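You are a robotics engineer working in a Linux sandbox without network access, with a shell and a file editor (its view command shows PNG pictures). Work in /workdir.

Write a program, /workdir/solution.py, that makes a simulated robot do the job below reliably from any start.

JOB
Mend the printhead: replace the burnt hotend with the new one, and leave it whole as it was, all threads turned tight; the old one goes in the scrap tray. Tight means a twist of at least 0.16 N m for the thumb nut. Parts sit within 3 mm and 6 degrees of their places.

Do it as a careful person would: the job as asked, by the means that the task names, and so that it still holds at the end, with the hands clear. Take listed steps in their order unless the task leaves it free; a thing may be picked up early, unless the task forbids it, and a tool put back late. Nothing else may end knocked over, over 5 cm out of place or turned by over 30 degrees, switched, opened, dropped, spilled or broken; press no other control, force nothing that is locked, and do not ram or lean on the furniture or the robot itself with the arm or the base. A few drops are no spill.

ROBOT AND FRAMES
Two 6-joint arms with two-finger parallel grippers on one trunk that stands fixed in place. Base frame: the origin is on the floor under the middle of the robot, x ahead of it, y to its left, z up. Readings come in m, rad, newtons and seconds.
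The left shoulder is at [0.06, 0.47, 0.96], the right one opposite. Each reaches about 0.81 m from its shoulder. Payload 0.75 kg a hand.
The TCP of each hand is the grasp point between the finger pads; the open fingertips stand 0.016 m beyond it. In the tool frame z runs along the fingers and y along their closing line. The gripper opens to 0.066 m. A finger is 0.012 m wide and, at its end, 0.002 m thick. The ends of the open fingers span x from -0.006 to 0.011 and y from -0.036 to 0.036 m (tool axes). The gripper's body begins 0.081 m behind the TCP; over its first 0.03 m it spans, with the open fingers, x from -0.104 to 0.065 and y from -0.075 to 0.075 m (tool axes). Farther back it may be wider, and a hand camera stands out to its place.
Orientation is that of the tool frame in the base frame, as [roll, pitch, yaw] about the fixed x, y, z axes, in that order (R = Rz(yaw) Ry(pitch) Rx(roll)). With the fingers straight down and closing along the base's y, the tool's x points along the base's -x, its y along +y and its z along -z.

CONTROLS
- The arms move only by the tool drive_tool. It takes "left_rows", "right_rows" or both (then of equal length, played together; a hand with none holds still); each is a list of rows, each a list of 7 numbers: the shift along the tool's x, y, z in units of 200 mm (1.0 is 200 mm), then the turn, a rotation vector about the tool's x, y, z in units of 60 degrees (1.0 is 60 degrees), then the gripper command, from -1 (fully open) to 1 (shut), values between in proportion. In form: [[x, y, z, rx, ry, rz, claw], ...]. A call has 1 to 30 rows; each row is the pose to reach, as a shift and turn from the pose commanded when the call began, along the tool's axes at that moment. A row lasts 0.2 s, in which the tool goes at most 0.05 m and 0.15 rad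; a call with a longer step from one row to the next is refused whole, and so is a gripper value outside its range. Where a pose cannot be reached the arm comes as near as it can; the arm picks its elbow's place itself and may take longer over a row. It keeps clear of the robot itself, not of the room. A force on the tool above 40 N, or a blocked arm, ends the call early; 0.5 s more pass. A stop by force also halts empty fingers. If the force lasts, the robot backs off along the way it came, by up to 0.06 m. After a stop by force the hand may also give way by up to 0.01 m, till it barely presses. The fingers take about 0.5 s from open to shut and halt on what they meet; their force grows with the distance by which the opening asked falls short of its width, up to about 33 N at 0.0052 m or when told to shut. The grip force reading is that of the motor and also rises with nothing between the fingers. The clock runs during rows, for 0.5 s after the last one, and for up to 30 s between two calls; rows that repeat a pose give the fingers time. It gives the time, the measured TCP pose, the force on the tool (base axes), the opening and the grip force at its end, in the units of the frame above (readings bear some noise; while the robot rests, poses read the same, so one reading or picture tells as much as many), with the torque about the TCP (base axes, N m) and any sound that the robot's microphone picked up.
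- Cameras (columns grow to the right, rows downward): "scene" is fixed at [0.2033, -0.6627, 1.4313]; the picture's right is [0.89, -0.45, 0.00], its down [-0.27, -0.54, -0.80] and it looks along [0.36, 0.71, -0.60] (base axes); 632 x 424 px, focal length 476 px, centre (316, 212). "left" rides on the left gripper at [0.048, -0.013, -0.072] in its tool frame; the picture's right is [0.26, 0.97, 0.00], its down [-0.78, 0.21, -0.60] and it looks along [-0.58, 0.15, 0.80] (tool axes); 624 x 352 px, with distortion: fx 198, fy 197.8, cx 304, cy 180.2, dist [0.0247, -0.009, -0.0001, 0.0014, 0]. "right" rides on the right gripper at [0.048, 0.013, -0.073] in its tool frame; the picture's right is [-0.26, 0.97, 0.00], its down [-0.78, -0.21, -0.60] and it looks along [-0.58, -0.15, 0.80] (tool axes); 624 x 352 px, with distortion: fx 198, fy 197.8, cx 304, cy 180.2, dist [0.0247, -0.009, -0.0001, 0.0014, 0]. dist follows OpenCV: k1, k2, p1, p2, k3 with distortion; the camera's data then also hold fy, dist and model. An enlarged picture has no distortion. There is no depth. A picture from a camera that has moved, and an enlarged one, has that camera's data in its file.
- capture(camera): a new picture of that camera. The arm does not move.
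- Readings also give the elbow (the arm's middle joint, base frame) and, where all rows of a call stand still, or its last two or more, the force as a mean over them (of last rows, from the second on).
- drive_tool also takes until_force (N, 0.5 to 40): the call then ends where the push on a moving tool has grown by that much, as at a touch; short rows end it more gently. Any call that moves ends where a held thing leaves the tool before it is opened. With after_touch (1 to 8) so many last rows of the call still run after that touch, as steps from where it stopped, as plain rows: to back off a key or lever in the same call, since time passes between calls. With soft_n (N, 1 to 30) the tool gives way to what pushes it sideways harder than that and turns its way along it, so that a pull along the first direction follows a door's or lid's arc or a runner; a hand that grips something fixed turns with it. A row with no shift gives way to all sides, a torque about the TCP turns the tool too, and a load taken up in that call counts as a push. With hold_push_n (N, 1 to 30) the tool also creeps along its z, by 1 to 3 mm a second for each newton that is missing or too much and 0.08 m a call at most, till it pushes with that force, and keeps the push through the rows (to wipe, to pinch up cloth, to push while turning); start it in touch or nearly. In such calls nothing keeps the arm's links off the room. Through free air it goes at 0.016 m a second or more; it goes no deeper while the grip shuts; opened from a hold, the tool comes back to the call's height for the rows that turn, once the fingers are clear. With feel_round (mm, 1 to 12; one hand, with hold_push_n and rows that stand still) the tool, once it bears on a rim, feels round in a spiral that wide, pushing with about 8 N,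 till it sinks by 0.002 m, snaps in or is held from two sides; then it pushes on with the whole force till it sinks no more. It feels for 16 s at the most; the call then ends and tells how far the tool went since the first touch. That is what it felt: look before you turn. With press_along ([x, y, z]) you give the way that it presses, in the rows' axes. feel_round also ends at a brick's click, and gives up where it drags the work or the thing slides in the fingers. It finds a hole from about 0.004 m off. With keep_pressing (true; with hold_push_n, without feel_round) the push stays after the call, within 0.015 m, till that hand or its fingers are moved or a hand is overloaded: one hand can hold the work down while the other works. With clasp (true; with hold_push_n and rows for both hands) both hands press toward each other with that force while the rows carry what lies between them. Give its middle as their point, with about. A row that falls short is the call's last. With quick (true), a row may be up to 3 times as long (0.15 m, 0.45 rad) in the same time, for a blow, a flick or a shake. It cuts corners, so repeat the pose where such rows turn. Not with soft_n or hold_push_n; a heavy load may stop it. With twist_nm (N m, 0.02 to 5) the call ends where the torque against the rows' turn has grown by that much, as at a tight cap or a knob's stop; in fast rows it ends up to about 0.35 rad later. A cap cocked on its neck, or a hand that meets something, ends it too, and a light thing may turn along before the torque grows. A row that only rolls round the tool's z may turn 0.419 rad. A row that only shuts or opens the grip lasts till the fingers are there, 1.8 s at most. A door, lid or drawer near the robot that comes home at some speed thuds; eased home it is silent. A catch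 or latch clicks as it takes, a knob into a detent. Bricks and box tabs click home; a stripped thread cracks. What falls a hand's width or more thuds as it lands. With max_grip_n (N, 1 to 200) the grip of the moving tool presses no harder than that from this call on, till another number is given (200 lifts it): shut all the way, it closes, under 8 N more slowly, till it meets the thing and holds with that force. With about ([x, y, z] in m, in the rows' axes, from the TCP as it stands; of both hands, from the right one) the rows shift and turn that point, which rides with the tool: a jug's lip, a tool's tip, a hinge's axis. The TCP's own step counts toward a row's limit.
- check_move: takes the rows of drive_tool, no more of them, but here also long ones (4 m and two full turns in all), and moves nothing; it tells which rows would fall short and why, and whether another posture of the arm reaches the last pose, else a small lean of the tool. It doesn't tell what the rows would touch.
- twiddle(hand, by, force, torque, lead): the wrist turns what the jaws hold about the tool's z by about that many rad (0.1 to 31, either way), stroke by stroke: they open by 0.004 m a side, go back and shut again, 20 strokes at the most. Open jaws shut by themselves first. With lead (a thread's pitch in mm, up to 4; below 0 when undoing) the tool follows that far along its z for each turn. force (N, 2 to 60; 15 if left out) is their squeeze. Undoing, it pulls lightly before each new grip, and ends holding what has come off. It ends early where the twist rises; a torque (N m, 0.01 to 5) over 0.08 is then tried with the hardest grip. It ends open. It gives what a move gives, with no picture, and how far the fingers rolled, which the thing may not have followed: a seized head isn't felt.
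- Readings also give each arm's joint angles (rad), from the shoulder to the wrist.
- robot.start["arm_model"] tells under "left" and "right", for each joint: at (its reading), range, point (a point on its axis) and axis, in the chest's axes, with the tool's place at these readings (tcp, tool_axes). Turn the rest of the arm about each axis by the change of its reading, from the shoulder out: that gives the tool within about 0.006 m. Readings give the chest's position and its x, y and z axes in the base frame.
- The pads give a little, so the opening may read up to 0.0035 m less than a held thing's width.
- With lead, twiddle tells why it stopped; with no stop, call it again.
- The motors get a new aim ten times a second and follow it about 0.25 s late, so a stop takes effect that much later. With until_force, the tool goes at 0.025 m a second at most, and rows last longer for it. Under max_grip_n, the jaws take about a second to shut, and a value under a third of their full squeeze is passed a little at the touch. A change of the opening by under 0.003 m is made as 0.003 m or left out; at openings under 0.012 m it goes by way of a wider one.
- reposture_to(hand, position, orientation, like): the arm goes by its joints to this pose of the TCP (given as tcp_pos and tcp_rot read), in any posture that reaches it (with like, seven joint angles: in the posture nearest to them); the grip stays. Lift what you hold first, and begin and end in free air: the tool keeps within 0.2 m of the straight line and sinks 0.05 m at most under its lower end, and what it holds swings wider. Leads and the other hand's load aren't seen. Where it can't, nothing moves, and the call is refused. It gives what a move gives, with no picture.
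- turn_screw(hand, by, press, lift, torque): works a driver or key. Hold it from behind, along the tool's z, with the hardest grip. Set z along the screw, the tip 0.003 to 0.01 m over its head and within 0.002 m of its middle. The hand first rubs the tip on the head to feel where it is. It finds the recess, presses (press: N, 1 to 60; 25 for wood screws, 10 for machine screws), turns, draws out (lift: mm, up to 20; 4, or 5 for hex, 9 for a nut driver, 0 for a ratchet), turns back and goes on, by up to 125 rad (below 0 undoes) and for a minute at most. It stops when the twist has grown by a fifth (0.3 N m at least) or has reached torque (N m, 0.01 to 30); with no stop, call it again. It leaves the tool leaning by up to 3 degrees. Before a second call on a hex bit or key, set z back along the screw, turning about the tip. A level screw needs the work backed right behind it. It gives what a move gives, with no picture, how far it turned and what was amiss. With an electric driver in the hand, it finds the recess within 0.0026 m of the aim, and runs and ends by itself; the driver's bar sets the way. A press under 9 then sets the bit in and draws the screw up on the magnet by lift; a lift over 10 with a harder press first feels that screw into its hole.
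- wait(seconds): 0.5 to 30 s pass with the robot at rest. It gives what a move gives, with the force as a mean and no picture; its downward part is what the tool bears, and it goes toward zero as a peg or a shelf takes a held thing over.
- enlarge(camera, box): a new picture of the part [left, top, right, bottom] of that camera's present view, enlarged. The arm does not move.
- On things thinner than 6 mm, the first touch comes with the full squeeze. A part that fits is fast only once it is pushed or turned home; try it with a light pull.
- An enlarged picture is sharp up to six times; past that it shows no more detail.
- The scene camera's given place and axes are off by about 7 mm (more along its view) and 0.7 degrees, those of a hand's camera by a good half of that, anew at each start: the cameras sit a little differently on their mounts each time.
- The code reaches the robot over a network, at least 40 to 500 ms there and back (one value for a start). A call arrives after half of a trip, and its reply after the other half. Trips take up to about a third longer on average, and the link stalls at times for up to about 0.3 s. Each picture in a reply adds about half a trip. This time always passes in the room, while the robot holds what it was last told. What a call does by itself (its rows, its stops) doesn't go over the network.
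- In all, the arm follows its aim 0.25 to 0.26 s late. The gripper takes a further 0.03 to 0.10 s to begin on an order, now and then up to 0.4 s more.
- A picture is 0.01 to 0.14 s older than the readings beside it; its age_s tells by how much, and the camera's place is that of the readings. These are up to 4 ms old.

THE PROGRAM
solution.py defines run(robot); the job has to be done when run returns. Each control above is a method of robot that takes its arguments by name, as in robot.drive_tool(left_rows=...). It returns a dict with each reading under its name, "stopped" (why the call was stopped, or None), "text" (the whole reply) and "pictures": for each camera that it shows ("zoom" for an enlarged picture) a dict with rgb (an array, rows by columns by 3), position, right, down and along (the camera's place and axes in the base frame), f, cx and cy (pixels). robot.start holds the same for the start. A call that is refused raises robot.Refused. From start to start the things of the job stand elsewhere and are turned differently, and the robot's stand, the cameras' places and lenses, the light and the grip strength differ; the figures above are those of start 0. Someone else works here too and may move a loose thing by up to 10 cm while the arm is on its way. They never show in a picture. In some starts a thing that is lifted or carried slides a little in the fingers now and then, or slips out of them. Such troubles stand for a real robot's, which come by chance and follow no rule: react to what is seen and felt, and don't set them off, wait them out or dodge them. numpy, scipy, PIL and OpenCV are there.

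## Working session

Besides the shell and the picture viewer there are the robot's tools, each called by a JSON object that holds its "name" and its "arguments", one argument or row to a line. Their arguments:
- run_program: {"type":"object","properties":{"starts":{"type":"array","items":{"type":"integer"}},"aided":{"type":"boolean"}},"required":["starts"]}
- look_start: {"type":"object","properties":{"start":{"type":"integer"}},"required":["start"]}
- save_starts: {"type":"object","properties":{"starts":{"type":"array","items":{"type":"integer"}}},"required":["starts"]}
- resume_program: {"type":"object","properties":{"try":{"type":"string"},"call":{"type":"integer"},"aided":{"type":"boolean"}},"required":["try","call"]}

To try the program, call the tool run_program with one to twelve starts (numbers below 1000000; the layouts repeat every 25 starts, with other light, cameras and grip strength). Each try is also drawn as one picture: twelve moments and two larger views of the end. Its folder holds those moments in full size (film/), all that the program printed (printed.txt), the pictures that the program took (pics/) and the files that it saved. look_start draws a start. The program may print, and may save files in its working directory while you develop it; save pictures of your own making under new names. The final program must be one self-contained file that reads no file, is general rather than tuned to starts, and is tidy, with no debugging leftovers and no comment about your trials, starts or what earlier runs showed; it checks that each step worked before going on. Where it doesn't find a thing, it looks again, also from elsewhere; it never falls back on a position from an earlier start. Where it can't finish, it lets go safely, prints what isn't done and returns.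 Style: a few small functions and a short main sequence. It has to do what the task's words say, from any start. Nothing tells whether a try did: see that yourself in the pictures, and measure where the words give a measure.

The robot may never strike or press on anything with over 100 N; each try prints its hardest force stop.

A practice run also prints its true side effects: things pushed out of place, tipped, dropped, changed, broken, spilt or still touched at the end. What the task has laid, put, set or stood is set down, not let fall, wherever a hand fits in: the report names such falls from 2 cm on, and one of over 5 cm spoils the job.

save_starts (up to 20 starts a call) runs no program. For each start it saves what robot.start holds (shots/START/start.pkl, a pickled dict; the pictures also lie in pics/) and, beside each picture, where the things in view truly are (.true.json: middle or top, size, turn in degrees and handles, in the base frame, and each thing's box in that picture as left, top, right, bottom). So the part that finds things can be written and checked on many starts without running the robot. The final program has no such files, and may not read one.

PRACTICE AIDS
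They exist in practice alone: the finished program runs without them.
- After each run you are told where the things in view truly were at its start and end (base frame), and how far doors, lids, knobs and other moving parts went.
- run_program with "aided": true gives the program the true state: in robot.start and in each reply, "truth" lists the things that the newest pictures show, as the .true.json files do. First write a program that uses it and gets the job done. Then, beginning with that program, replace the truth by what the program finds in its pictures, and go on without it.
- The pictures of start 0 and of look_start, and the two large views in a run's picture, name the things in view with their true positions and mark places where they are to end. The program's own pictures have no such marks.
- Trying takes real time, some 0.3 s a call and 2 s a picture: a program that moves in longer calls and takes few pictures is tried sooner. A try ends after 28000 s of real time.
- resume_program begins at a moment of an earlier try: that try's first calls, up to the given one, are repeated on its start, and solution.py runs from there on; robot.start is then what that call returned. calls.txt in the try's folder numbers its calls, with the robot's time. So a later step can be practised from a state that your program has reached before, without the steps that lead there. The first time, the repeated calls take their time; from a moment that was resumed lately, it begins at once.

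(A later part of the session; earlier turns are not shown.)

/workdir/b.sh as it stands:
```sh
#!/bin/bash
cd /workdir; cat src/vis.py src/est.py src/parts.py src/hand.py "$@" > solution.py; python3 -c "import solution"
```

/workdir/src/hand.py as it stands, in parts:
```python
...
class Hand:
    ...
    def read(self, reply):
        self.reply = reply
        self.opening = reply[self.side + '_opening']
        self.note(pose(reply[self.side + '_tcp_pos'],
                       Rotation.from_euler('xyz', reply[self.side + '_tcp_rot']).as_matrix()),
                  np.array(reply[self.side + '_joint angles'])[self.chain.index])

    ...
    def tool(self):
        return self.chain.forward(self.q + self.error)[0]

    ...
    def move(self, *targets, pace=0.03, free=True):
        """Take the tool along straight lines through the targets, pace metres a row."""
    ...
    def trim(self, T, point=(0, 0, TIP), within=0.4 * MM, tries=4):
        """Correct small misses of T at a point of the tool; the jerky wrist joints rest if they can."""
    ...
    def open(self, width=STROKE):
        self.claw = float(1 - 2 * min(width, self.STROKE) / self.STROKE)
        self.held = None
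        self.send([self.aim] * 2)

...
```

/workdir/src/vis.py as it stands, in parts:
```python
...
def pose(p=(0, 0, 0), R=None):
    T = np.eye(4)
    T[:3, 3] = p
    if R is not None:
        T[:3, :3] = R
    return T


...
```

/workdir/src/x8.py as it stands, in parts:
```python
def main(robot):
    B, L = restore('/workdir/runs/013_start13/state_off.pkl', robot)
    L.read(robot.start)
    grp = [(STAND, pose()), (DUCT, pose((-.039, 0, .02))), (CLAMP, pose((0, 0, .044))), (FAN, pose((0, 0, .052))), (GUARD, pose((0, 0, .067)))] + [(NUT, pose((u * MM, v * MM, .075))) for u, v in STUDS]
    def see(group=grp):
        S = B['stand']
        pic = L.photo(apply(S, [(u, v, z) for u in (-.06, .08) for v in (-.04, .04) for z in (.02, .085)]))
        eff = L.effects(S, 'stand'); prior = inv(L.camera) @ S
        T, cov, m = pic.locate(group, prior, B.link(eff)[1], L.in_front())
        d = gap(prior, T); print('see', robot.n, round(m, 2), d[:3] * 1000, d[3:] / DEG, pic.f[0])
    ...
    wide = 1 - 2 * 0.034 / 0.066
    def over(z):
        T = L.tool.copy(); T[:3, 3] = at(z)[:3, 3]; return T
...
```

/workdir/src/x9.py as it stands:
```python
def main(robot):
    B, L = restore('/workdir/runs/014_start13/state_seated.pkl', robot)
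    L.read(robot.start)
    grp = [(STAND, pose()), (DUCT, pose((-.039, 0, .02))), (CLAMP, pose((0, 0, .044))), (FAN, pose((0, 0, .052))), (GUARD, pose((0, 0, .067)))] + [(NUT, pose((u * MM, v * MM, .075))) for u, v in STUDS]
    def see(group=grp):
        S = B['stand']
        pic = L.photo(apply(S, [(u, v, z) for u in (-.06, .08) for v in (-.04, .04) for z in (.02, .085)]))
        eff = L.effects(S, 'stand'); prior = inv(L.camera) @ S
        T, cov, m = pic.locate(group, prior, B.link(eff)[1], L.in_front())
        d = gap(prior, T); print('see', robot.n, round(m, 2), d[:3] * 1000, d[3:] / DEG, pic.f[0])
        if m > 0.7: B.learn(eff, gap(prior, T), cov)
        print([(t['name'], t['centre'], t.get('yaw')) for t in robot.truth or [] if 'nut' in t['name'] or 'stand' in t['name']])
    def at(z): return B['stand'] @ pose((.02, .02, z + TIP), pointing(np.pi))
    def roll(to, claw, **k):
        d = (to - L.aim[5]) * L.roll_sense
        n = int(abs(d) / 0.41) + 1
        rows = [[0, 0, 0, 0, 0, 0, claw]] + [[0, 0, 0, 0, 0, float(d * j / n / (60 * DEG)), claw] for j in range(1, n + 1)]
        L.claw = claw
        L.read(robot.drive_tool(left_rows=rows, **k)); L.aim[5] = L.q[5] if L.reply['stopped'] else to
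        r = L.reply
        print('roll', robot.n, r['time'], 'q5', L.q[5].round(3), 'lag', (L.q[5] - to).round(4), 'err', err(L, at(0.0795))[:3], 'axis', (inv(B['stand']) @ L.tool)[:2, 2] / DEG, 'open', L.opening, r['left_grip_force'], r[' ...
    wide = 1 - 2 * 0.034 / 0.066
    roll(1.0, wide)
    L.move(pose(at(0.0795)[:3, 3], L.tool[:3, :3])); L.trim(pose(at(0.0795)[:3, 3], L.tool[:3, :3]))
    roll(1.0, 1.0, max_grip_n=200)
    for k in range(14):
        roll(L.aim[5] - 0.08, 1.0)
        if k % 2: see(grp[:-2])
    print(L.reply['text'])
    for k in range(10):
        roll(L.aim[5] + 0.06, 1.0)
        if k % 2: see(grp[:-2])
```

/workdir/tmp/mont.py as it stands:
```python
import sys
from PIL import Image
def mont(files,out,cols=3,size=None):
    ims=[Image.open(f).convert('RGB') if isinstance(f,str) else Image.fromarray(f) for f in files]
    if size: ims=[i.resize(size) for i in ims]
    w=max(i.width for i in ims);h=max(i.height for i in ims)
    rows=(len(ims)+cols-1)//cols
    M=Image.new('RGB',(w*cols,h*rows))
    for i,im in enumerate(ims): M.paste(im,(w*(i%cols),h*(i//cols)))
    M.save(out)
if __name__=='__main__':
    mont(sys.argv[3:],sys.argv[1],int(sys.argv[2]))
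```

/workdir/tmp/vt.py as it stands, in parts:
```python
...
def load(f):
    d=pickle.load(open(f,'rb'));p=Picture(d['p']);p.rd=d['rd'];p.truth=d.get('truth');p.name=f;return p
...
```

{"name": "resume_program", "arguments": {
  "try": "013_start13",
  "call": 60,
  "aided": true
}}

```text
start 13: the program ran to its end; ended at 224 s after 61 calls; force stops 0; side effects: ph nut1 is still touched; picture: runs/014_start13/film.png
truly, at the start (base frame, m): print head stand middle [0.503, 0.291, 0.782], turned -90.0 degrees; new hotend middle [0.653, 0.046, 0.76], turned 91.0 degrees; clamp plate middle [0.503, 0.301, 0.788], turned -90.0 degrees; heat sink fan middle [0.503, 0.301, 0.799], turned -90.0 degrees; fan guard middle [0.503, 0.301, 0.811], turned -90.0 degrees; air duct middle [0.503, 0.34, 0.776], turned -90.0 degrees; thumb nut middle [0.523, 0.281, 0.821], turned -90.0 degrees; thumb nut middle [0.483, 0.321, 0.821], turned -90.0 degrees; scrap tray top [0.646, -0.336, 0.752], turned -91.0 degrees; print head board middle [0.58, -0.14, 0.744], turned -91.0 degrees
truly, at the end (base frame, m): print head stand middle [0.502, 0.292, 0.782], turned -89.0 degrees; new hotend middle [0.653, 0.046, 0.76], turned 91.0 degrees; clamp plate middle [0.502, 0.302, 0.788], turned -89.0 degrees; heat sink fan middle [0.502, 0.302, 0.799], turned -89.0 degrees; fan guard middle [0.502, 0.302, 0.811], turned -89.0 degrees; air duct middle [0.502, 0.341, 0.776], turned -89.0 degrees; thumb nut middle [0.523, 0.282, 0.821], turned -40.0 degrees; thumb nut middle [0.482, 0.322, 0.821], turned -89.0 degrees; burnt hotend middle [0.502, 0.309, 0.772], turned 25.0 degrees; scrap tray top [0.646, -0.336, 0.752], turned -91.0 degrees; print head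 board middle [0.58, -0.14, 0.744], turned -91.0 degrees
321, 0.821], -89.0)]
roll 104 207.1 q5 0.994 lag -0.0064 err [-1.36 -0.    4.27] axis [0.39 0.3 ] open 0.0337 0.1 [4.6, -2.1, -0.2] [0.08, 0.14, -0.03]
roll 105 208.6 q5 0.998 lag -0.0021 err [-1.27 -0.52  4.35] axis [0.52 0.33] open 0.0223 15.6 [0.1, -1.2, -0.7] [0.12, 0.07, 0.02]
roll 106 209.6 q5 0.954 lag 0.0144 err [-1.17 -0.42  4.35] axis [0.54 0.34] open 0.0223 15.0 [0.4, -1.1, 0.2] [0.04, 0.18, 0.16]
roll 107 210.6 q5 0.888 lag 0.0078 err [-1.16 -0.32  4.36] axis [0.45 0.4 ] open 0.0222 15.6 [-0.4, -0.4, 0.1] [0.03, 0.06, 0.13]
roll 108 211.6 q5 0.834 lag 0.0138 err [-1.06 -0.21  4.36] axis [0.46 0.3 ] open 0.0224 15.5 [1.8, -0.2, -0.3] [0.03, 0.11, 0.13]
roll 109 212.7 q5 0.772 lag 0.0122 err [-1.07 -0.21  4.44] axis [0.57 0.28] open 0.0224 16.0 [-0.7, -0.9, -0.1] [0.0, -0.04, 0.19]
roll 110 213.7 q5 0.72 lag 0.0198 err [-1.26 -0.31  4.35] axis [0.55 0.3 ] open 0.0225 16.3 [1.8, -1.0, 0.5] [-0.03, 0.0, 0.22]
roll 111 214.7 q5 0.662 lag 0.0215 err [-1.46 -0.31  4.35] axis [0.56 0.24] open 0.0225 15.4 [-0.3, -0.3, 0.7] [-0.04, -0.13, 0.23]
see 112 0.85 [-0.19 -0.11 -0.03] [ 0.04  0.02 -0.08] 277.2
[('print head stand', [0.502, 0.292, 0.782], -89.0), ('thumb nut', [0.523, 0.282, 0.821], -38.0), ('thumb nut', [0.482, 0.322, 0.821], -89.0)]
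roll 113 216.1 q5 0.995 lag -0.0052 err [-1.87  0.2   4.41] axis [0.26 0.25] open 0.0345 0.0 [2.0, -0.6, 0.2] [0.04, 0.12, -0.04]
roll 114 217.5 q5 1.002 lag 0.0016 err [-1.38 -0.91  4.49] axis [0.44 0.32] open 0.0222 19.9 [-0.5, -1.6, 0.8] [0.18, 0.09, 0.01]
roll 115 218.6 q5 0.953 lag 0.0133 err [-1.29 -0.81  4.48] axis [0.49 0.27] open 0.0222 18.8 [-0.2, -0.1, -0.1] [0.02, 0.08, 0.15]
roll 116 219.6 q5 0.898 lag 0.0178 err [-1.27 -0.72  4.49] axis [0.46 0.34] open 0.0222 19.0 [0.4, -0.8, 0.2] [-0.01, 0.08, 0.16]
roll 117 220.6 q5 0.832 lag 0.0118 err [-1.17 -0.62  4.59] axis [0.43 0.31] open 0.0222 19.5 [-0.4, -0.2, 0.2] [-0.04, 0.06, 0.17]
roll 118 221.6 q5 0.777 lag 0.0165 err [-1.06 -0.52  4.6 ] axis [0.38 0.37] open 0.0223 19.1 [1.0, -0.2, 1.0] [-0.01, 0.11, 0.19]
roll 119 222.6 q5 0.715 lag 0.0151 err [-0.77 -0.02  4.88] axis [0.48 0.4 ] open 0.0223 19.4 [6.6, -2.9, 1.8] [0.1, 0.23, 0.19]
roll 120 223.7 q5 0.66 lag 0.02 err [-0.97 -0.12  4.88] axis [0.49 0.36] open 0.0224 19.7 [5.1, -2.9, 2.3] [-0.02, 0.0, 0.26]
see 121 0.85 [0.03 0.09 0.02] [ 0.02  0.02 -0.04] 279.4
[('print head stand', [0.502, 0.292, 0.782], -89.0), ('thumb nut', [0.523, 0.282, 0.821], -40.0), ('thumb nut', [0.482, 0.322, 0.821], -89.0)]
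```

```bash
cd /workdir; cat $(ls -d runs/* | tail -1)/printed.txt | cut -c1-200
```

```text
0.092 [-1.03 -0.23 12.53] [-1.5, 1.2, -0.2]
0.086 [-0.42  0.46  4.54] [3.7, -1.2, -1.7]
0.083 [-0.32  0.46  4.43] [-4.0, 0.6, 0.0]
see 65 0.87 [ 0.45 -0.05  0.52] [-0.08  0.08  0.02] 298.5
[('print head stand', [0.503, 0.292, 0.782], -89.0), ('thumb nut', [0.523, 0.282, 0.826], -33.0), ('thumb nut', [0.482, 0.321, 0.821], -89.0)]
roll 66 132.1 q5 -2.791 lag 0.0086 err [-0.08 -0.62  4.69] axis [0.38 0.23] open 0.0228 7.5 [-3.1, 0.2, 0.5] [0.08, -0.18, -0.01]
see 67 0.85 [-0.17  0.49 -0.86] [ 0.07 -0.11 -0.03] 363.1
[('print head stand', [0.503, 0.292, 0.782], -89.0), ('thumb nut', [0.523, 0.282, 0.825], 9.0), ('thumb nut', [0.482, 0.321, 0.821], -89.0)]
roll 68 136.3 q5 2.792 lag -0.0081 err [-0.16 -0.04  3.8 ] axis [0.23 0.21] open 0.0338 0.0 [2.1, -1.5, -0.1] [0.09, 0.17, 0.01]
roll 69 141.2 q5 -2.783 lag 0.017 err [-0.28 -0.64  3.59] axis [0.34 0.26] open 0.0227 8.9 [2.1, -0.3, 1.7] [-0.03, 0.05, 0.08]
see 70 0.86 [-0.06  0.49  0.35] [-0.04 -0.07 -0.05] 359.4
[('print head stand', [0.503, 0.292, 0.782], -89.0), ('thumb nut', [0.523, 0.282, 0.825], 52.0), ('thumb nut', [0.482, 0.321, 0.821], -89.0)]
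roll 71 145.3 q5 2.792 lag -0.0081 err [ 0.3  -0.53  3.77] axis [0.48 0.39] open 0.0337 0.0 [1.0, -0.5, -0.3] [0.02, 0.03, -0.03]
roll 72 150.0 q5 -2.785 lag 0.015 err [ 0.2  -0.32  3.69] axis [0.41 0.35] open 0.0228 8.4 [-4.1, 1.3, 0.3] [-0.1, -0.16, 0.05]
see 73 0.85 [-0.02  0.21 -0.2 ] [ 0.02 -0.05 -0.  ] 361.2
[('print head stand', [0.503, 0.292, 0.782], -89.0), ('thumb nut', [0.523, 0.282, 0.824], 97.0), ('thumb nut', [0.482, 0.321, 0.821], -89.0)]
roll 74 154.1 q5 2.789 lag -0.0107 err [0.27 0.21 3.72] axis [0.27 0.32] open 0.0338 0.1 [0.6, -0.3, -0.7] [0.09, 0.15, -0.01]
roll 75 158.3 q5 -2.782 lag 0.018 err [0.61 0.2  3.3 ] axis [0.43 0.54] open 0.0228 9.1 [2.6, -1.4, 0.3] [-0.11, -0.06, 0.03]
see 76 0.86 [0.03 0.07 0.24] [-0.02  0.   -0.05] 359.4
[('print head stand', [0.503, 0.292, 0.782], -89.0), ('thumb nut', [0.523, 0.282, 0.823], 141.0), ('thumb nut', [0.482, 0.321, 0.821], -89.0)]
roll 77 162.6 q5 2.796 lag -0.0042 err [0.79 0.63 3.56] axis [0.47 0.56] open 0.0338 0.0 [3.7, -1.2, -0.2] [0.03, -0.01, -0.02]
roll 78 166.8 q5 -2.783 lag 0.0174 err [1.27 0.22 3.64] axis [0.57 0.61] open 0.0227 7.5 [1.2, -0.4, 0.9] [-0.03, 0.04, 0.02]
see 79 0.86 [-0.24  0.45  0.03] [-0.01 -0.01 -0.05] 361.0
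[('print head stand', [0.502, 0.292, 0.782], -89.0), ('thumb nut', [0.522, 0.282, 0.823], -173.0), ('thumb nut', [0.482, 0.321, 0.821], -89.0)]
roll 80 170.9 q5 2.791 lag -0.0095 err [0.62 0.71 3.85] axis [0.32 0.31] open 0.0337 0.1 [2.5, -1.0, -0.6] [0.07, 0.16, 0.01]
roll 81 175.1 q5 -2.783 lag 0.0173 err [0.77 0.2  3.42] axis [0.48 0.53] open 0.0227 8.5 [3.8, -1.4, 0.2] [-0.14, -0.04, 0.03]
see 82 0.86 [ 0.01 -0.17  0.26] [-0.01  0.01 -0.03] 359.4
[('print head stand', [0.503, 0.292, 0.782], -89.0), ('thumb nut', [0.523, 0.282, 0.822], -128.0), ('thumb nut', [0.482, 0.321, 0.821], -89.0)]
roll 83 179.2 q5 2.788 lag -0.0121 err [0.47 0.47 3.74] axis [0.43 0.42] open 0.0337 0.0 [1.6, -0.2, 0.0] [-0.04, 0.04, 0.03]
roll 84 184.0 q5 -2.786 lag 0.0143 err [-0.04  0.17  3.84] axis [0.48 0.4 ] open 0.023 4.9 [-2.0, 1.6, 0.4] [-0.05, -0.15, 0.08]
see 85 0.86 [-0.08  0.13  0.1 ] [-0.02  0.02 -0.07] 361.2
[('print head stand', [0.503, 0.292, 0.782], -89.0), ('thumb nut', [0.523, 0.282, 0.821], -31.0), ('thumb nut', [0.482, 0.321, 0.821], -89.0)]
== checkpoint seated call 85
roll 86 187.3 q5 0.99 lag -0.01 err [0.48 0.76 4.05] axis [0.37 0.44] open 0.0337 0.1 [-0.1, 0.1, -0.5] [-0.08, -0.09, 0.04]
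roll 87 189.1 q5 1.002 lag 0.0018 err [ 0.65 -0.16  4.02] axis [0.55 0.6 ] open 0.0227 8.0 [2.5, -1.5, -0.5] [0.1, 0.1, 0.0]
roll 88 190.1 q5 0.946 lag 0.0063 err [ 0.6  -0.35  4.  ] axis [0.75 0.42] open 0.0225 8.1 [3.2, -1.9, -0.6] [0.07, -0.12, 0.04]
roll 89 191.1 q5 0.893 lag 0.0133 err [ 0.52 -0.26  4.02] axis [0.57 0.53] open 0.0227 8.5 [2.8, -0.6, -0.6] [0.06, 0.15, 0.06]
roll 90 192.3 q5 0.833 lag 0.0128 err [ 0.52 -0.35  4.02] axis [0.54 0.51] open 0.0227 8.5 [-0.3, 0.5, 0.7] [0.06, 0.0, 0.14]
roll 91 193.4 q5 0.776 lag 0.016 err [ 0.1  -0.54  4.02] axis [0.59 0.36] open 0.0228 8.4 [1.2, -0.7, 1.0] [0.0, -0.14, 0.13]
roll 92 194.4 q5 0.711 lag 0.0107 err [-0.5  -0.44  3.92] axis [0.59 0.29] open 0.0228 8.7 [-2.1, -0.1, -0.3] [0.02, -0.14, 0.14]
roll 93 195.4 q5 0.65 lag 0.0098 err [-0.92 -0.62  3.82] axis [0.57 0.1 ] open 0.0229 9.2 [-4.2, 0.3, 0.1] [-0.05, -0.13, 0.13]
see 94 0.85 [-0.84  0.8   1.12] [-0.08  0.   -0.29] 277.1
[('print head stand', [0.503, 0.292, 0.782], -89.0), ('thumb nut', [0.523, 0.282, 0.821], -32.0), ('thumb nut', [0.482, 0.321, 0.821], -89.0)]
roll 95 196.9 q5 0.991 lag -0.0087 err [-1.84 -0.47  4.4 ] axis [0.33 0.18] open 0.0338 0.0 [1.6, -0.1, -0.5] [0.04, 0.18, 0.05]
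roll 96 198.8 q5 0.997 lag -0.0028 err [-1.57 -0.78  4.57] axis [0.57 0.16] open 0.0226 9.9 [-1.0, -0.7, 0.4] [0.08, 0.0, 0.05]
roll 97 200.3 q5 0.944 lag 0.0036 err [-1.37 -0.68  4.47] axis [0.6  0.22] open 0.0224 9.9 [-2.1, -0.1, -0.1] [0.1, 0.01, 0.07]
roll 98 201.3 q5 0.887 lag 0.0069 err [-1.16 -0.28  4.48] axis [0.53 0.25] open 0.0226 9.8 [1.2, 0.0, 0.8] [0.06, 0.16, 0.07]
roll 99 202.3 q5 0.831 lag 0.011 err [-0.85 -0.18  4.48] axis [0.49 0.25] open 0.0226 10.4 [3.6, -1.2, 0.3] [0.04, 0.23, 0.15]
roll 100 203.4 q5 0.774 lag 0.0136 err [-1.13 -0.29  4.48] axis [0.5  0.33] open 0.0227 10.9 [0.0, 0.6, 2.1] [-0.01, -0.2, 0.16]
roll 101 204.5 q5 0.714 lag 0.0138 err [-1.44 -0.39  4.47] axis [0.6  0.19] open 0.0227 11.3 [-1.0, -0.1, 0.9] [-0.04, -0.14, 0.21]
roll 102 205.5 q5 0.657 lag 0.017 err [-2.03 -0.49  4.28] axis [0.6  0.13] open 0.0227 10.5 [-2.0, -0.2, 2.7] [-0.05, -0.09, 0.15]
see 103 0.85 [ 0.09 -0.01 -0.04] [ 0.06  0.06 -0.11] 277.1
[('print head stand', [0.503, 0.292, 0.782], -89.0), ('thumb nut', [0.523, 0.282, 0.821], -34.0), ('thumb nut', [0.482, 0.321, 0.821], -89.0)]
roll 104 207.1 q5 0.994 lag -0.0064 err [-1.36 -0.    4.27] axis [0.39 0.3 ] open 0.0337 0.1 [4.6, -2.1, -0.2] [0.08, 0.14, -0.03]
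roll 105 208.6 q5 0.998 lag -0.0021 err [-1.27 -0.52  4.35] axis [0.52 0.33] open 0.0223 15.6 [0.1, -1.2, -0.7] [0.12, 0.07, 0.02]
roll 106 209.6 q5 0.954 lag 0.0144 err [-1.17 -0.42  4.35] axis [0.54 0.34] open 0.0223 15.0 [0.4, -1.1, 0.2] [0.04, 0.18, 0.16]
roll 107 210.6 q5 0.888 lag 0.0078 err [-1.16 -0.32  4.36] axis [0.45 0.4 ] open 0.0222 15.6 [-0.4, -0.4, 0.1] [0.03, 0.06, 0.13]
roll 108 211.6 q5 0.834 lag 0.0138 err [-1.06 -0.21  4.36] axis [0.46 0.3 ] open 0.0224 15.5 [1.8, -0.2, -0.3] [0.03, 0.11, 0.13]
roll 109 212.7 q5 0.772 lag 0.0122 err [-1.07 -0.21  4.44] axis [0.57 0.28] open 0.0224 16.0 [-0.7, -0.9, -0.1] [0.0, -0.04, 0.19]
roll 110 213.7 q5 0.72 lag 0.0198 err [-1.26 -0.31  4.35] axis [0.55 0.3 ] open 0.0225 16.3 [1.8, -1.0, 0.5] [-0.03, 0.0, 0.22]
roll 111 214.7 q5 0.662 lag 0.0215 err [-1.46 -0.31  4.35] axis [0.56 0.24] open 0.0225 15.4 [-0.3, -0.3, 0.7] [-0.04, -0.13, 0.23]
see 112 0.85 [-0.19 -0.11 -0.03] [ 0.04  0.02 -0.08] 277.2
[('print head stand', [0.502, 0.292, 0.782], -89.0), ('thumb nut', [0.523, 0.282, 0.821], -38.0), ('thumb nut', [0.482, 0.322, 0.821], -89.0)]
roll 113 216.1 q5 0.995 lag -0.0052 err [-1.87  0.2   4.41] axis [0.26 0.25] open 0.0345 0.0 [2.0, -0.6, 0.2] [0.04, 0.12, -0.04]
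roll 114 217.5 q5 1.002 lag 0.0016 err [-1.38 -0.91  4.49] axis [0.44 0.32] open 0.0222 19.9 [-0.5, -1.6, 0.8] [0.18, 0.09, 0.01]
roll 115 218.6 q5 0.953 lag 0.0133 err [-1.29 -0.81  4.48] axis [0.49 0.27] open 0.0222 18.8 [-0.2, -0.1, -0.1] [0.02, 0.08, 0.15]
roll 116 219.6 q5 0.898 lag 0.0178 err [-1.27 -0.72  4.49] axis [0.46 0.34] open 0.0222 19.0 [0.4, -0.8, 0.2] [-0.01, 0.08, 0.16]
roll 117 220.6 q5 0.832 lag 0.0118 err [-1.17 -0.62  4.59] axis [0.43 0.31] open 0.0222 19.5 [-0.4, -0.2, 0.2] [-0.04, 0.06, 0.17]
roll 118 221.6 q5 0.777 lag 0.0165 err [-1.06 -0.52  4.6 ] axis [0.38 0.37] open 0.0223 19.1 [1.0, -0.2, 1.0] [-0.01, 0.11, 0.19]
roll 119 222.6 q5 0.715 lag 0.0151 err [-0.77 -0.02  4.88] axis [0.48 0.4 ] open 0.0223 19.4 [6.6, -2.9, 1.8] [0.1, 0.23, 0.19]
roll 120 223.7 q5 0.66 lag 0.02 err [-0.97 -0.12  4.88] axis [0.49 0.36] open 0.0224 19.7 [5.1, -2.9, 2.3] [-0.02, 0.0, 0.26]
see 121 0.85 [0.03 0.09 0.02] [ 0.02  0.02 -0.04] 279.4
[('print head stand', [0.502, 0.292, 0.782], -89.0), ('thumb nut', [0.523, 0.282, 0.821], -40.0), ('thumb nut', [0.482, 0.322, 0.821], -89.0)]
```

```bash
cd /workdir; python3 - <<'EOF'
s=open('src/x8.py').read()
s=s.replace("runs/013_start13/state_off.pkl","runs/014_start13/state_seated.pkl")
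i=s.index("    def over(z):")
s=s[:i]+'''    roll(1.0, wide)
    L.move(pose(at(0.0795)[:3, 3], L.tool[:3, :3])); L.trim(pose(at(0.0795)[:3, 3], L.tool[:3, :3]))
    roll(1.0, 1.0, max_grip_n=200)
    for k in range(14):
        roll(L.aim[5] - 0.08, 1.0)
        if k % 2: see(grp[:-2])
    print(L.reply['text'])
    for k in range(10):
        roll(L.aim[5] + 0.06, 1.0)
        if k % 2: see(grp[:-2])
'''
open('src/x9.py','w').write(s)
EOF
./b.sh src/devrun.py src/x9.py
```

```text
(no output)
```

{"name": "resume_program", "arguments": {
  "try": "014_start13",
  "call": 25,
  "aided": true
}}

```text
start 13: the program crashed; ended at 42 s after 1 calls; force stops 0; side effects: none; picture: runs/015_start13/film.png
truly, at the start (base frame, m): print head stand middle [0.503, 0.291, 0.782], turned -90.0 degrees; new hotend middle [0.653, 0.046, 0.76], turned 91.0 degrees; clamp plate middle [0.503, 0.301, 0.788], turned -90.0 degrees; heat sink fan middle [0.503, 0.301, 0.799], turned -90.0 degrees; fan guard middle [0.503, 0.301, 0.811], turned -90.0 degrees; air duct middle [0.503, 0.34, 0.776], turned -90.0 degrees; thumb nut middle [0.523, 0.281, 0.821], turned -90.0 degrees; thumb nut middle [0.483, 0.321, 0.821], turned -90.0 degrees; scrap tray top [0.646, -0.336, 0.752], turned -91.0 degrees; print head board middle [0.58, -0.14, 0.744], turned -91.0 degrees
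truly, at the end (base frame, m): print head stand middle [0.503, 0.291, 0.782], turned -90.0 degrees; new hotend middle [0.653, 0.046, 0.76], turned 91.0 degrees; clamp plate middle [0.503, 0.301, 0.788], turned -90.0 degrees; heat sink fan middle [0.503, 0.301, 0.799], turned -90.0 degrees; fan guard middle [0.503, 0.301, 0.811], turned -90.0 degrees; air duct middle [0.503, 0.34, 0.776], turned -90.0 degrees; thumb nut middle [0.523, 0.281, 0.821], turned -90.0 degrees; thumb nut middle [0.483, 0.321, 0.821], turned -90.0 degrees; scrap tray top [0.646, -0.336, 0.752], turned -91.0 degrees; print head board middle [0.58, -0.14, 0.744], turned -91.0 degrees
  # 86 drive_tool None ['left hand out of reach, approached as far as the arm can: row 4 (row 4: joint 6 at its end (1 is at the shoulder); short by 0.001 m and 0.07 rad)']
roll 86 41.5 q5 3.05 lag 2.0498 err [ 3.05 -0.34  1.37] axis [0.84 0.28] open 0.034 0.0 [3.1, -1.4, 0.1] [0.08, 0.02, -0.06]
Traceback (most recent call last):
  File "solution.py", line 708, in run
    try: main(spy)
         ~~~~^^^^^
  File "solution.py", line 734, in main
    L.move(pose(at(0.0795)[:3, 3], L.tool[:3, :3])); L.trim(pose(at(0.0795)[:3, 3], L.tool[:3, :3]))
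    ~~~~~~^^^^^^^^^^^^^^^^^^^^^^^^^^^^^^^^^^^^^^^^^
  File "solution.py", line 558, in move
    raise Trouble(f'the {self.side} hand cannot reach {np.round(T[:3, 3], 3)}')
<run_path>.Trouble: the left hand cannot reach [0.52 0.28 0.84]
```

```bash
cd /workdir; head -3 runs/014_start13/calls.txt; tail -3 runs/014_start13/calls.txt;  cat $(ls -d runs/* | tail -1)/printed.txt | cut -c1-200 | head -20
```

```text
1 3.2 s drive_tool
2 3.3 s enlarge
3 6.4 s drive_tool
119 222.6 s drive_tool
120 223.7 s drive_tool
121 223.8 s enlarge
  # 86 drive_tool None ['left hand out of reach, approached as far as the arm can: row 4 (row 4: joint 6 at its end (1 is at the shoulder); short by 0.001 m and 0.07 rad)']
roll 86 41.5 q5 3.05 lag 2.0498 err [ 3.05 -0.34  1.37] axis [0.84 0.28] open 0.034 0.0 [3.1, -1.4, 0.1] [0.08, 0.02, -0.06]
Traceback (most recent call last):
  File "solution.py", line 708, in run
    try: main(spy)
         ~~~~^^^^^
  File "solution.py", line 734, in main
    L.move(pose(at(0.0795)[:3, 3], L.tool[:3, :3])); L.trim(pose(at(0.0795)[:3, 3], L.tool[:3, :3]))
    ~~~~~~^^^^^^^^^^^^^^^^^^^^^^^^^^^^^^^^^^^^^^^^^
  File "solution.py", line 558, in move
    raise Trouble(f'the {self.side} hand cannot reach {np.round(T[:3, 3], 3)}')
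<run_path>.Trouble: the left hand cannot reach [0.52 0.28 0.84]
```

{"name": "resume_program", "arguments": {
  "try": "014_start13",
  "call": 85,
  "aided": true
}}

```text
start 13: the program ran to its end; ended at 227 s after 43 calls; force stops 0; side effects: ph nut1 is still touched; picture: runs/016_start13/film.png
truly, at the start (base frame, m): print head stand middle [0.503, 0.291, 0.782], turned -90.0 degrees; new hotend middle [0.653, 0.046, 0.76], turned 91.0 degrees; clamp plate middle [0.503, 0.301, 0.788], turned -90.0 degrees; heat sink fan middle [0.503, 0.301, 0.799], turned -90.0 degrees; fan guard middle [0.503, 0.301, 0.811], turned -90.0 degrees; air duct middle [0.503, 0.34, 0.776], turned -90.0 degrees; thumb nut middle [0.523, 0.281, 0.821], turned -90.0 degrees; thumb nut middle [0.483, 0.321, 0.821], turned -90.0 degrees; scrap tray top [0.646, -0.336, 0.752], turned -91.0 degrees; print head board middle [0.58, -0.14, 0.744], turned -91.0 degrees
truly, at the end (base frame, m): print head stand middle [0.51, 0.292, 0.785], turned -91.0 degrees; new hotend middle [0.653, 0.046, 0.76], turned 91.0 degrees; clamp plate middle [0.51, 0.302, 0.791], turned -91.0 degrees; heat sink fan middle [0.511, 0.302, 0.802], turned -91.0 degrees; fan guard middle [0.512, 0.302, 0.814], turned -91.0 degrees; air duct middle [0.51, 0.341, 0.778], turned -91.0 degrees; thumb nut middle [0.532, 0.282, 0.823], turned -59.0 degrees; thumb nut middle [0.493, 0.323, 0.825], turned -91.0 degrees; burnt hotend middle [0.509, 0.309, 0.775], turned -1.0 degrees; scrap tray top [0.646, -0.336, 0.752], turned -91.0 degrees; print head board middle [0.58, -0.14, 0.744], turned -91.0 degrees
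.35 -0.04] axis [-0.53 -0.85] open 0.021 33.2 [2.6, -1.0, 6.8] [0.03, 0.26, -0.19]
roll 115 215.0 q5 -0.006 lag -0.0061 err [-4.51  3.24  0.17] axis [-0.55 -0.79] open 0.0206 33.3 [2.9, -0.5, 6.8] [0.08, 0.36, -0.07]
see 116 0.81 [0.16 0.87 0.  ] [-0.04 -0.26  0.36] 296.4
[('print head stand', [0.504, 0.292, 0.783], -90.0), ('thumb nut', [0.524, 0.282, 0.822], -59.0), ('thumb nut', [0.484, 0.322, 0.822], -90.0)]
roll 117 216.3 q5 0.05 lag -0.0101 err [-5.14  3.12 -0.26] axis [-0.46 -0.9 ] open 0.02 33.1 [-6.8, 3.9, 3.9] [0.05, -0.11, -0.11]
roll 118 217.4 q5 0.114 lag -0.006 err [-5.1   3.3  -0.04] axis [-0.45 -0.78] open 0.0185 32.9 [4.2, -0.5, 5.7] [0.05, 0.36, -0.06]
see 119 0.67 [ 0.45  1.88 -0.96] [-0.17 -0.19  0.28] 303.0
[('print head stand', [0.505, 0.292, 0.784], -90.0), ('thumb nut', [0.527, 0.282, 0.822], -59.0), ('thumb nut', [0.487, 0.322, 0.824], -90.0)]
roll 120 219.4 q5 0.163 lag -0.017 err [-4.83  3.56 -0.01] axis [-0.41 -0.58] open 0.0152 32.9 [-4.8, 2.8, 3.1] [0.2, 0.01, -0.21]
roll 121 220.4 q5 0.238 lag -0.0024 err [-5.72  2.68  0.19] axis [-0.36 -0.74] open 0.014 33.0 [-11.1, 4.4, -0.4] [0.08, -0.18, 0.02]
see 122 0.53 [0.05 4.95 0.18] [-0.6  -0.28  0.1 ] 308.7
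[('print head stand', [0.508, 0.292, 0.785], -91.0), ('thumb nut', [0.531, 0.282, 0.823], -59.0), ('thumb nut', [0.491, 0.323, 0.825], -91.0)]
  # 123 drive_tool stopped in row 2 (left hand): the held thing left the tool; the commanded pose is now the measured one ['stopped in row 2 (left hand): the held thing left the tool; the commanded pose is now the measured one']
roll 123 223.1 q5 0.299 lag -0.0006 err [-4.53  4.18  1.86] axis [-0.59 -0.54] open 0.0 25.8 [-1.5, 0.0, 1.5] [0.02, -0.16, 0.03]
roll 124 224.1 q5 0.352 lag -0.0073 err [-5.13  3.79  1.65] axis [-0.49 -0.75] open 0.0 25.7 [1.2, -0.9, 1.0] [-0.04, -0.18, -0.05]
see 125 0.6 [-0.57  5.83  1.08] [-0.73 -0.28 -0.16] 298.0
[('print head stand', [0.511, 0.292, 0.786], -91.0), ('thumb nut', [0.534, 0.282, 0.823], -60.0), ('thumb nut', [0.495, 0.323, 0.827], -91.0)]
roll 126 226.1 q5 0.411 lag -0.0084 err [-6.88  3.51  1.6 ] axis [-0.59 -1.04] open 0.0 26.2 [-6.5, 3.0, -0.4] [-0.01, -0.12, -0.03]
roll 127 227.1 q5 0.468 lag -0.011 err [-7.06  3.21  1.41] axis [-0.55 -1.18] open 0.0 25.6 [2.6, -3.4, 6.8] [0.17, 0.29, -0.08]
see 128 0.63 [-0.79  6.98  0.91] [-0.87 -0.37  0.04] 284.5
[('print head stand', [0.51, 0.292, 0.785], -91.0), ('thumb nut', [0.532, 0.282, 0.823], -59.0), ('thumb nut', [0.493, 0.323, 0.825], -91.0)]
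```

```bash
cd /workdir; cat $(ls -d runs/* | tail -1)/printed.txt | grep -v "^left_\|^right_\|^see" | cut -c1-170
```

```text
roll 86 187.1 q5 0.996 lag -0.004 err [0.27 0.66 3.94] axis [0.43 0.36] open 0.0339 0.0 [3.0, -1.3, -0.2] [0.03, 0.19, 0.03]
roll 92 196.8 q5 0.995 lag -0.0049 err [-0.61 -0.1   0.01] axis [0.01 0.03] open 0.0219 33.0 [3.2, -1.1, 0.9] [0.13, 0.23, -0.01]
roll 93 197.8 q5 0.94 lag 0.0203 err [-0.61 -0.01  0.02] axis [-0.04  0.14] open 0.0219 33.0 [-4.8, 1.4, -0.4] [-0.25, -0.32, 0.17]
roll 94 198.9 q5 0.855 lag 0.0146 err [-0.53  0.1  -0.09] axis [0.02 0.03] open 0.0219 33.1 [4.6, -2.0, -0.1] [0.08, 0.15, 0.22]
[('print head stand', [0.502, 0.292, 0.782], -89.0), ('thumb nut', [0.522, 0.282, 0.821], -39.0), ('thumb nut', [0.482, 0.322, 0.821], -89.0)]
roll 96 200.1 q5 0.779 lag 0.0186 err [-1.67 -0.53  0.36] axis [-0.14  0.  ] open 0.0221 32.9 [-5.1, 2.1, 0.2] [-0.12, -0.2, 0.22]
roll 97 201.2 q5 0.704 lag 0.0239 err [-1.18 -0.33  0.34] axis [-0.06  0.04] open 0.0221 32.8 [-0.2, -1.0, 1.0] [-0.11, -0.06, 0.24]
[('print head stand', [0.502, 0.292, 0.782], -89.0), ('thumb nut', [0.522, 0.282, 0.821], -41.0), ('thumb nut', [0.482, 0.322, 0.821], -89.0)]
roll 99 202.5 q5 0.627 lag 0.0266 err [-1.43 -0.37  0.43] axis [-0.13  0.1 ] open 0.0221 32.8 [-1.8, 1.3, -0.4] [-0.11, -0.14, 0.32]
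roll 100 203.5 q5 0.546 lag 0.026 err [-1.41 -0.36  0.45] axis [-0.23  0.07] open 0.0221 33.0 [-3.3, 1.1, -0.1] [-0.1, -0.18, 0.34]
[('print head stand', [0.502, 0.292, 0.782], -89.0), ('thumb nut', [0.522, 0.282, 0.821], -48.0), ('thumb nut', [0.482, 0.322, 0.821], -89.0)]
roll 102 204.7 q5 0.468 lag 0.0282 err [-1.37 -0.11  0.35] axis [-0.23  0.02] open 0.0221 33.1 [5.5, -3.5, 0.4] [0.12, 0.2, 0.3]
roll 103 205.8 q5 0.389 lag 0.0287 err [-1.77 -0.11  0.35] axis [-0.19 -0.03] open 0.0222 32.6 [3.0, -0.1, -0.3] [0.08, 0.14, 0.34]
[('print head stand', [0.502, 0.292, 0.782], -89.0), ('thumb nut', [0.522, 0.282, 0.821], -53.0), ('thumb nut', [0.482, 0.322, 0.821], -89.0)]
roll 105 207.0 q5 0.31 lag 0.0296 err [-1.94  0.17  0.35] axis [-0.17 -0.13] open 0.0221 32.7 [3.9, -1.2, 2.0] [0.15, 0.03, 0.37]
roll 106 208.1 q5 0.231 lag 0.0314 err [-2.32  0.28  0.17] axis [-0.26 -0.23] open 0.0222 33.3 [1.4, -0.8, 4.1] [0.04, -0.12, 0.36]
[('print head stand', [0.502, 0.292, 0.782], -89.0), ('thumb nut', [0.523, 0.282, 0.821], -57.0), ('thumb nut', [0.482, 0.322, 0.821], -89.0)]
roll 108 209.4 q5 0.139 lag 0.0192 err [-3.25  1.28  0.35] axis [-0.34 -0.43] open 0.0219 32.9 [-2.8, 1.3, 1.8] [-0.05, -0.13, 0.25]
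roll 109 210.4 q5 0.065 lag 0.025 err [-3.74  1.7   0.16] axis [-0.35 -0.63] open 0.0219 32.7 [-6.9, 2.2, 0.1] [-0.01, -0.09, 0.29]
[('print head stand', [0.503, 0.292, 0.782], -89.0), ('thumb nut', [0.523, 0.282, 0.821], -58.0), ('thumb nut', [0.482, 0.322, 0.821], -89.0)]
roll 111 211.7 q5 -0.013 lag 0.0272 err [-3.39  2.05  0.11] axis [-0.31 -0.59] open 0.0218 33.4 [4.2, -2.1, 5.5] [0.08, 0.37, 0.35]
roll 112 212.7 q5 -0.113 lag 0.0069 err [-3.68  2.87  0.23] axis [-0.43 -0.73] open 0.0212 33.4 [-1.9, 2.7, 0.4] [0.12, 0.2, 0.04]
[('print head stand', [0.504, 0.292, 0.782], -90.0), ('thumb nut', [0.524, 0.282, 0.821], -59.0), ('thumb nut', [0.484, 0.322, 0.821], -90.0)]
time: 212.7
left joints allow a turn about the tool's z of: [2.793, -3.142]
chest position: [-0.0001, 0.0002, 0.96]
chest axes: [[1.0, 0.0, 0.0001], [0.0, 1.0, -0.0001], [-0.0001, 0.0001, 1.0]]
roll 114 214.0 q5 -0.072 lag -0.012 err [-4.24  3.35 -0.04] axis [-0.53 -0.85] open 0.021 33.2 [2.6, -1.0, 6.8] [0.03, 0.26, -0.19]
roll 115 215.0 q5 -0.006 lag -0.0061 err [-4.51  3.24  0.17] axis [-0.55 -0.79] open 0.0206 33.3 [2.9, -0.5, 6.8] [0.08, 0.36, -0.07]
[('print head stand', [0.504, 0.292, 0.783], -90.0), ('thumb nut', [0.524, 0.282, 0.822], -59.0), ('thumb nut', [0.484, 0.322, 0.822], -90.0)]
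roll 117 216.3 q5 0.05 lag -0.0101 err [-5.14  3.12 -0.26] axis [-0.46 -0.9 ] open 0.02 33.1 [-6.8, 3.9, 3.9] [0.05, -0.11, -0.11]
roll 118 217.4 q5 0.114 lag -0.006 err [-5.1   3.3  -0.04] axis [-0.45 -0.78] open 0.0185 32.9 [4.2, -0.5, 5.7] [0.05, 0.36, -0.06]
[('print head stand', [0.505, 0.292, 0.784], -90.0), ('thumb nut', [0.527, 0.282, 0.822], -59.0), ('thumb nut', [0.487, 0.322, 0.824], -90.0)]
roll 120 219.4 q5 0.163 lag -0.017 err [-4.83  3.56 -0.01] axis [-0.41 -0.58] open 0.0152 32.9 [-4.8, 2.8, 3.1] [0.2, 0.01, -0.21]
roll 121 220.4 q5 0.238 lag -0.0024 err [-5.72  2.68  0.19] axis [-0.36 -0.74] open 0.014 33.0 [-11.1, 4.4, -0.4] [0.08, -0.18, 0.02]
[('print head stand', [0.508, 0.292, 0.785], -91.0), ('thumb nut', [0.531, 0.282, 0.823], -59.0), ('thumb nut', [0.491, 0.323, 0.825], -91.0)]
  # 123 drive_tool stopped in row 2 (left hand): the held thing left the tool; the commanded pose is now the measured one ['stopped in row 2 (left hand): the held thing l
roll 123 223.1 q5 0.299 lag -0.0006 err [-4.53  4.18  1.86] axis [-0.59 -0.54] open 0.0 25.8 [-1.5, 0.0, 1.5] [0.02, -0.16, 0.03]
roll 124 224.1 q5 0.352 lag -0.0073 err [-5.13  3.79  1.65] axis [-0.49 -0.75] open 0.0 25.7 [1.2, -0.9, 1.0] [-0.04, -0.18, -0.05]
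[('print head stand', [0.511, 0.292, 0.786], -91.0), ('thumb nut', [0.534, 0.282, 0.823], -60.0), ('thumb nut', [0.495, 0.323, 0.827], -91.0)]
roll 126 226.1 q5 0.411 lag -0.0084 err [-6.88  3.51  1.6 ] axis [-0.59 -1.04] open 0.0 26.2 [-6.5, 3.0, -0.4] [-0.01, -0.12, -0.03]
roll 127 227.1 q5 0.468 lag -0.011 err [-7.06  3.21  1.41] axis [-0.55 -1.18] open 0.0 25.6 [2.6, -3.4, 6.8] [0.17, 0.29, -0.08]
[('print head stand', [0.51, 0.292, 0.785], -91.0), ('thumb nut', [0.532, 0.282, 0.823], -59.0), ('thumb nut', [0.493, 0.323, 0.825], -91.0)]
```

```bash
cd /workdir; python3 - <<'EOF'
import pickle,glob,numpy as np
d=pickle.load(open('shots/0/start.pkl','rb'))
print(d.keys()); print(d['arm_model']['left'])
print({k:v for k,v in d['pictures']['left'].items() if k!='rgb'})
EOF
ls runs/002_start1 runs/004_start8 runs/005_start1 runs/008_start13| head -80; cat runs/016_start13/pics/*116*json | head -40
```

```text
dict_keys(['stopped', 'text', 'time', 'left_tcp_pos', 'left_tcp_rot', 'left_wrist_force', 'left_wrist_torque', 'left_opening', 'left_grip_force', 'left_joint angles', 'left_elbow', 'right_tcp_pos', 'right_tcp_rot', 'right_wrist_force', 'right_wrist_torque', 'right_opening', 'right_grip_force', 'right_joint angles', 'right_elbow', 'chest position', 'chest axes', 'pictures', 'arm_model'])
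{'at': [-0.07051, -0.28815, 0.00017, 2.0279, -0.00035, 1.41092, -0.06929], 'range': [[-3.05433, 3.05433], [-1.81514, 1.22173], [0.0, 0.0], [0.03491, 3.10669], [-3.05433, 3.05433], [-1.8326, 2.19911], [-3.05433, 3.05433]], 'point': [[0.06, 0.47, -0.048], [0.06, 0.47, 0.0], [0.06, 0.47, 0.0], [0.0319, 0.468, 0.3046], [0.2286, 0.4819, 0.2709], [0.3269, 0.4889, 0.2541], [0.326, 0.4888, 0.1494]], 'axis': [[0.0, 0.0, -1.0], [-0.0705, 0.9975, 0.0], [0.0, 0.0, 0.0], [-0.0705, 0.9975, 0.0], [-0.9833, -0.0695, 0.1681], [-0.0705, 0.9975, 0.0003], [0.0091, 0.0004, 1.0]], 'slides': [False, False, False, False, False, False, False], 'tcp': [0.3252, 0.4888, 0.0544], 'tool_axes': [[-1.0, -0.002, 0.0083], [-0.002, 1.0, -0.0003], [-0.0083, -0.0004, -1.0]]}
{'position': array([0.2767, 0.4762, 1.0861]), 'right': array([-0.2597,  0.9657,  0.0017]), 'down': array([0.7795, 0.2086, 0.5908]), 'along': array([ 0.5701,  0.1547, -0.8069]), 'f': 198.0, 'cx': 304.0, 'cy': 180.2, 'fy': 197.8, 'dist': array([ 0.0247, -0.009 , -0.0001,  0.0014,  0.    ]), 'model': 'radial', 'age_s': 0.028}
runs/002_start1:
pics

runs/004_start8:
calls.txt
film
film.png
pics
printed.txt
solution.py
z0.png
z1.png
z2.png
z3.png
z4.png
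z5.png
z6.png
z7.png

runs/005_start1:
a0.pkl
a1.pkl
a2.pkl
a3.pkl
a4.pkl
b1.pkl
b2.pkl
b3.pkl
b4.pkl
calls.txt
film
film.png
pics
printed.txt
solution.py

runs/008_start13:
a00.pkl
a01.pkl
a02.pkl
a03.pkl
a04.pkl
a05.pkl
a06.pkl
a07.pkl
a08.pkl
a09.pkl
a10.pkl
a11.pkl
a12.pkl
a13.pkl
a14.pkl
a15.pkl
a16.pkl
b00.pkl
b01.pkl
b02.pkl
b03.pkl
b04.pkl
b05.pkl
b06.pkl
b07.pkl
b08.pkl
b09.pkl
b10.pkl
b11.pkl
b12.pkl
b13.pkl
b14.pkl
b15.pkl
b16.pkl
c00.pkl
c01.pkl
c02.pkl
c03.pkl
c04.pkl
c05.pkl
c06.pkl
c07.pkl
c08.pklcat: 'runs/016_start13/pics/*116*json': No such file or directory
```

```bash
cd /workdir; cat tmp/pk.py; ls runs/008_start13/*.pkl | wc -l; ls runs/006_start1 runs/007_start1 runs/009_start13 | tr '\n' ' '; cat src/x4.py | head -30
```

```text
import sys,pickle
sys.path.insert(0,'/workdir/tmp')
from mont import mont
fs=sys.argv[3:]
mont([pickle.load(open(f,'rb'))['p']['rgb'] for f in fs],sys.argv[1],int(sys.argv[2]))
51
runs/006_start1: calls.txt film film.png log.pkl pics printed.txt solution.py  runs/007_start1: calls.txt film film.png log.pkl pics printed.txt solution.py  runs/009_start13: calls.txt film film.png fleft0a.pkl fleft0b.pkl fleft1a.pkl fleft1b.pkl fleft2a.pkl fleft2b.pkl fleft3a.pkl fleft3b.pkl fright0a.pkl fright0b.pkl fright1a.pkl fright1b.pkl fright2a.pkl fright2b.pkl fright3a.pkl fright3b.pkl log.pkl pics printed.txt r00.pkl r01.pkl r02.pkl r03.pkl r04.pkl r05.pkl r06.pkl r07.pkl r08.pkl r09.pkl s0.pkl s1.pkl s2.pkl solution.py def run(robot):
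    L=Arm(robot,'left')
    g=truth(robot.start,'fan guard')[0]
    c=np.array(g['centre']);c[2]=0.785;yaw=np.radians(g['yaw'])
    cam=np.array([0.048,-0.013,-0.072]);ray=np.array([-0.58,0.15,0.8])-0.42*np.array([-0.78,0.21,-0.6]);ray/=np.linalg.norm(ray)
    k=0
    for az,tilt,d in [(0,0,0.24),(0,25,0.24),(-45,25,0.24),(-90,25,0.24),(-90,0,0.22),(-90,-15,0.22),(-135,0,0.24),(-135,15,0.24),(-45,-10,0.22),(45,25,0.24),(90,25,0.24),(90,0,0.22),(90,-15,0.22),(135,10,0.24),(0,45,0.24),(30,45,0.24),(-30,45,0.24)]:
        R=down(np.radians(az),np.radians(tilt))
        T=pose(c-R@(cam+ray*d),R)
        if k and abs(az-paz)>100: L.go(pose([c[0]-0.05,c[1],0.95],down(0)))
        paz=az
        L.go(T,it=2);print(k,T[:3,3],L.err(T))
        p=L.pic(f'a{k:02d}')
        L.pic(f'b{k:02d}',zbox(proj(p,c)[0],2.2))
        L.pic(f'c{k:02d}',zbox(proj(p,c+[0,0,0.01])[0],4))
        k+=1
```

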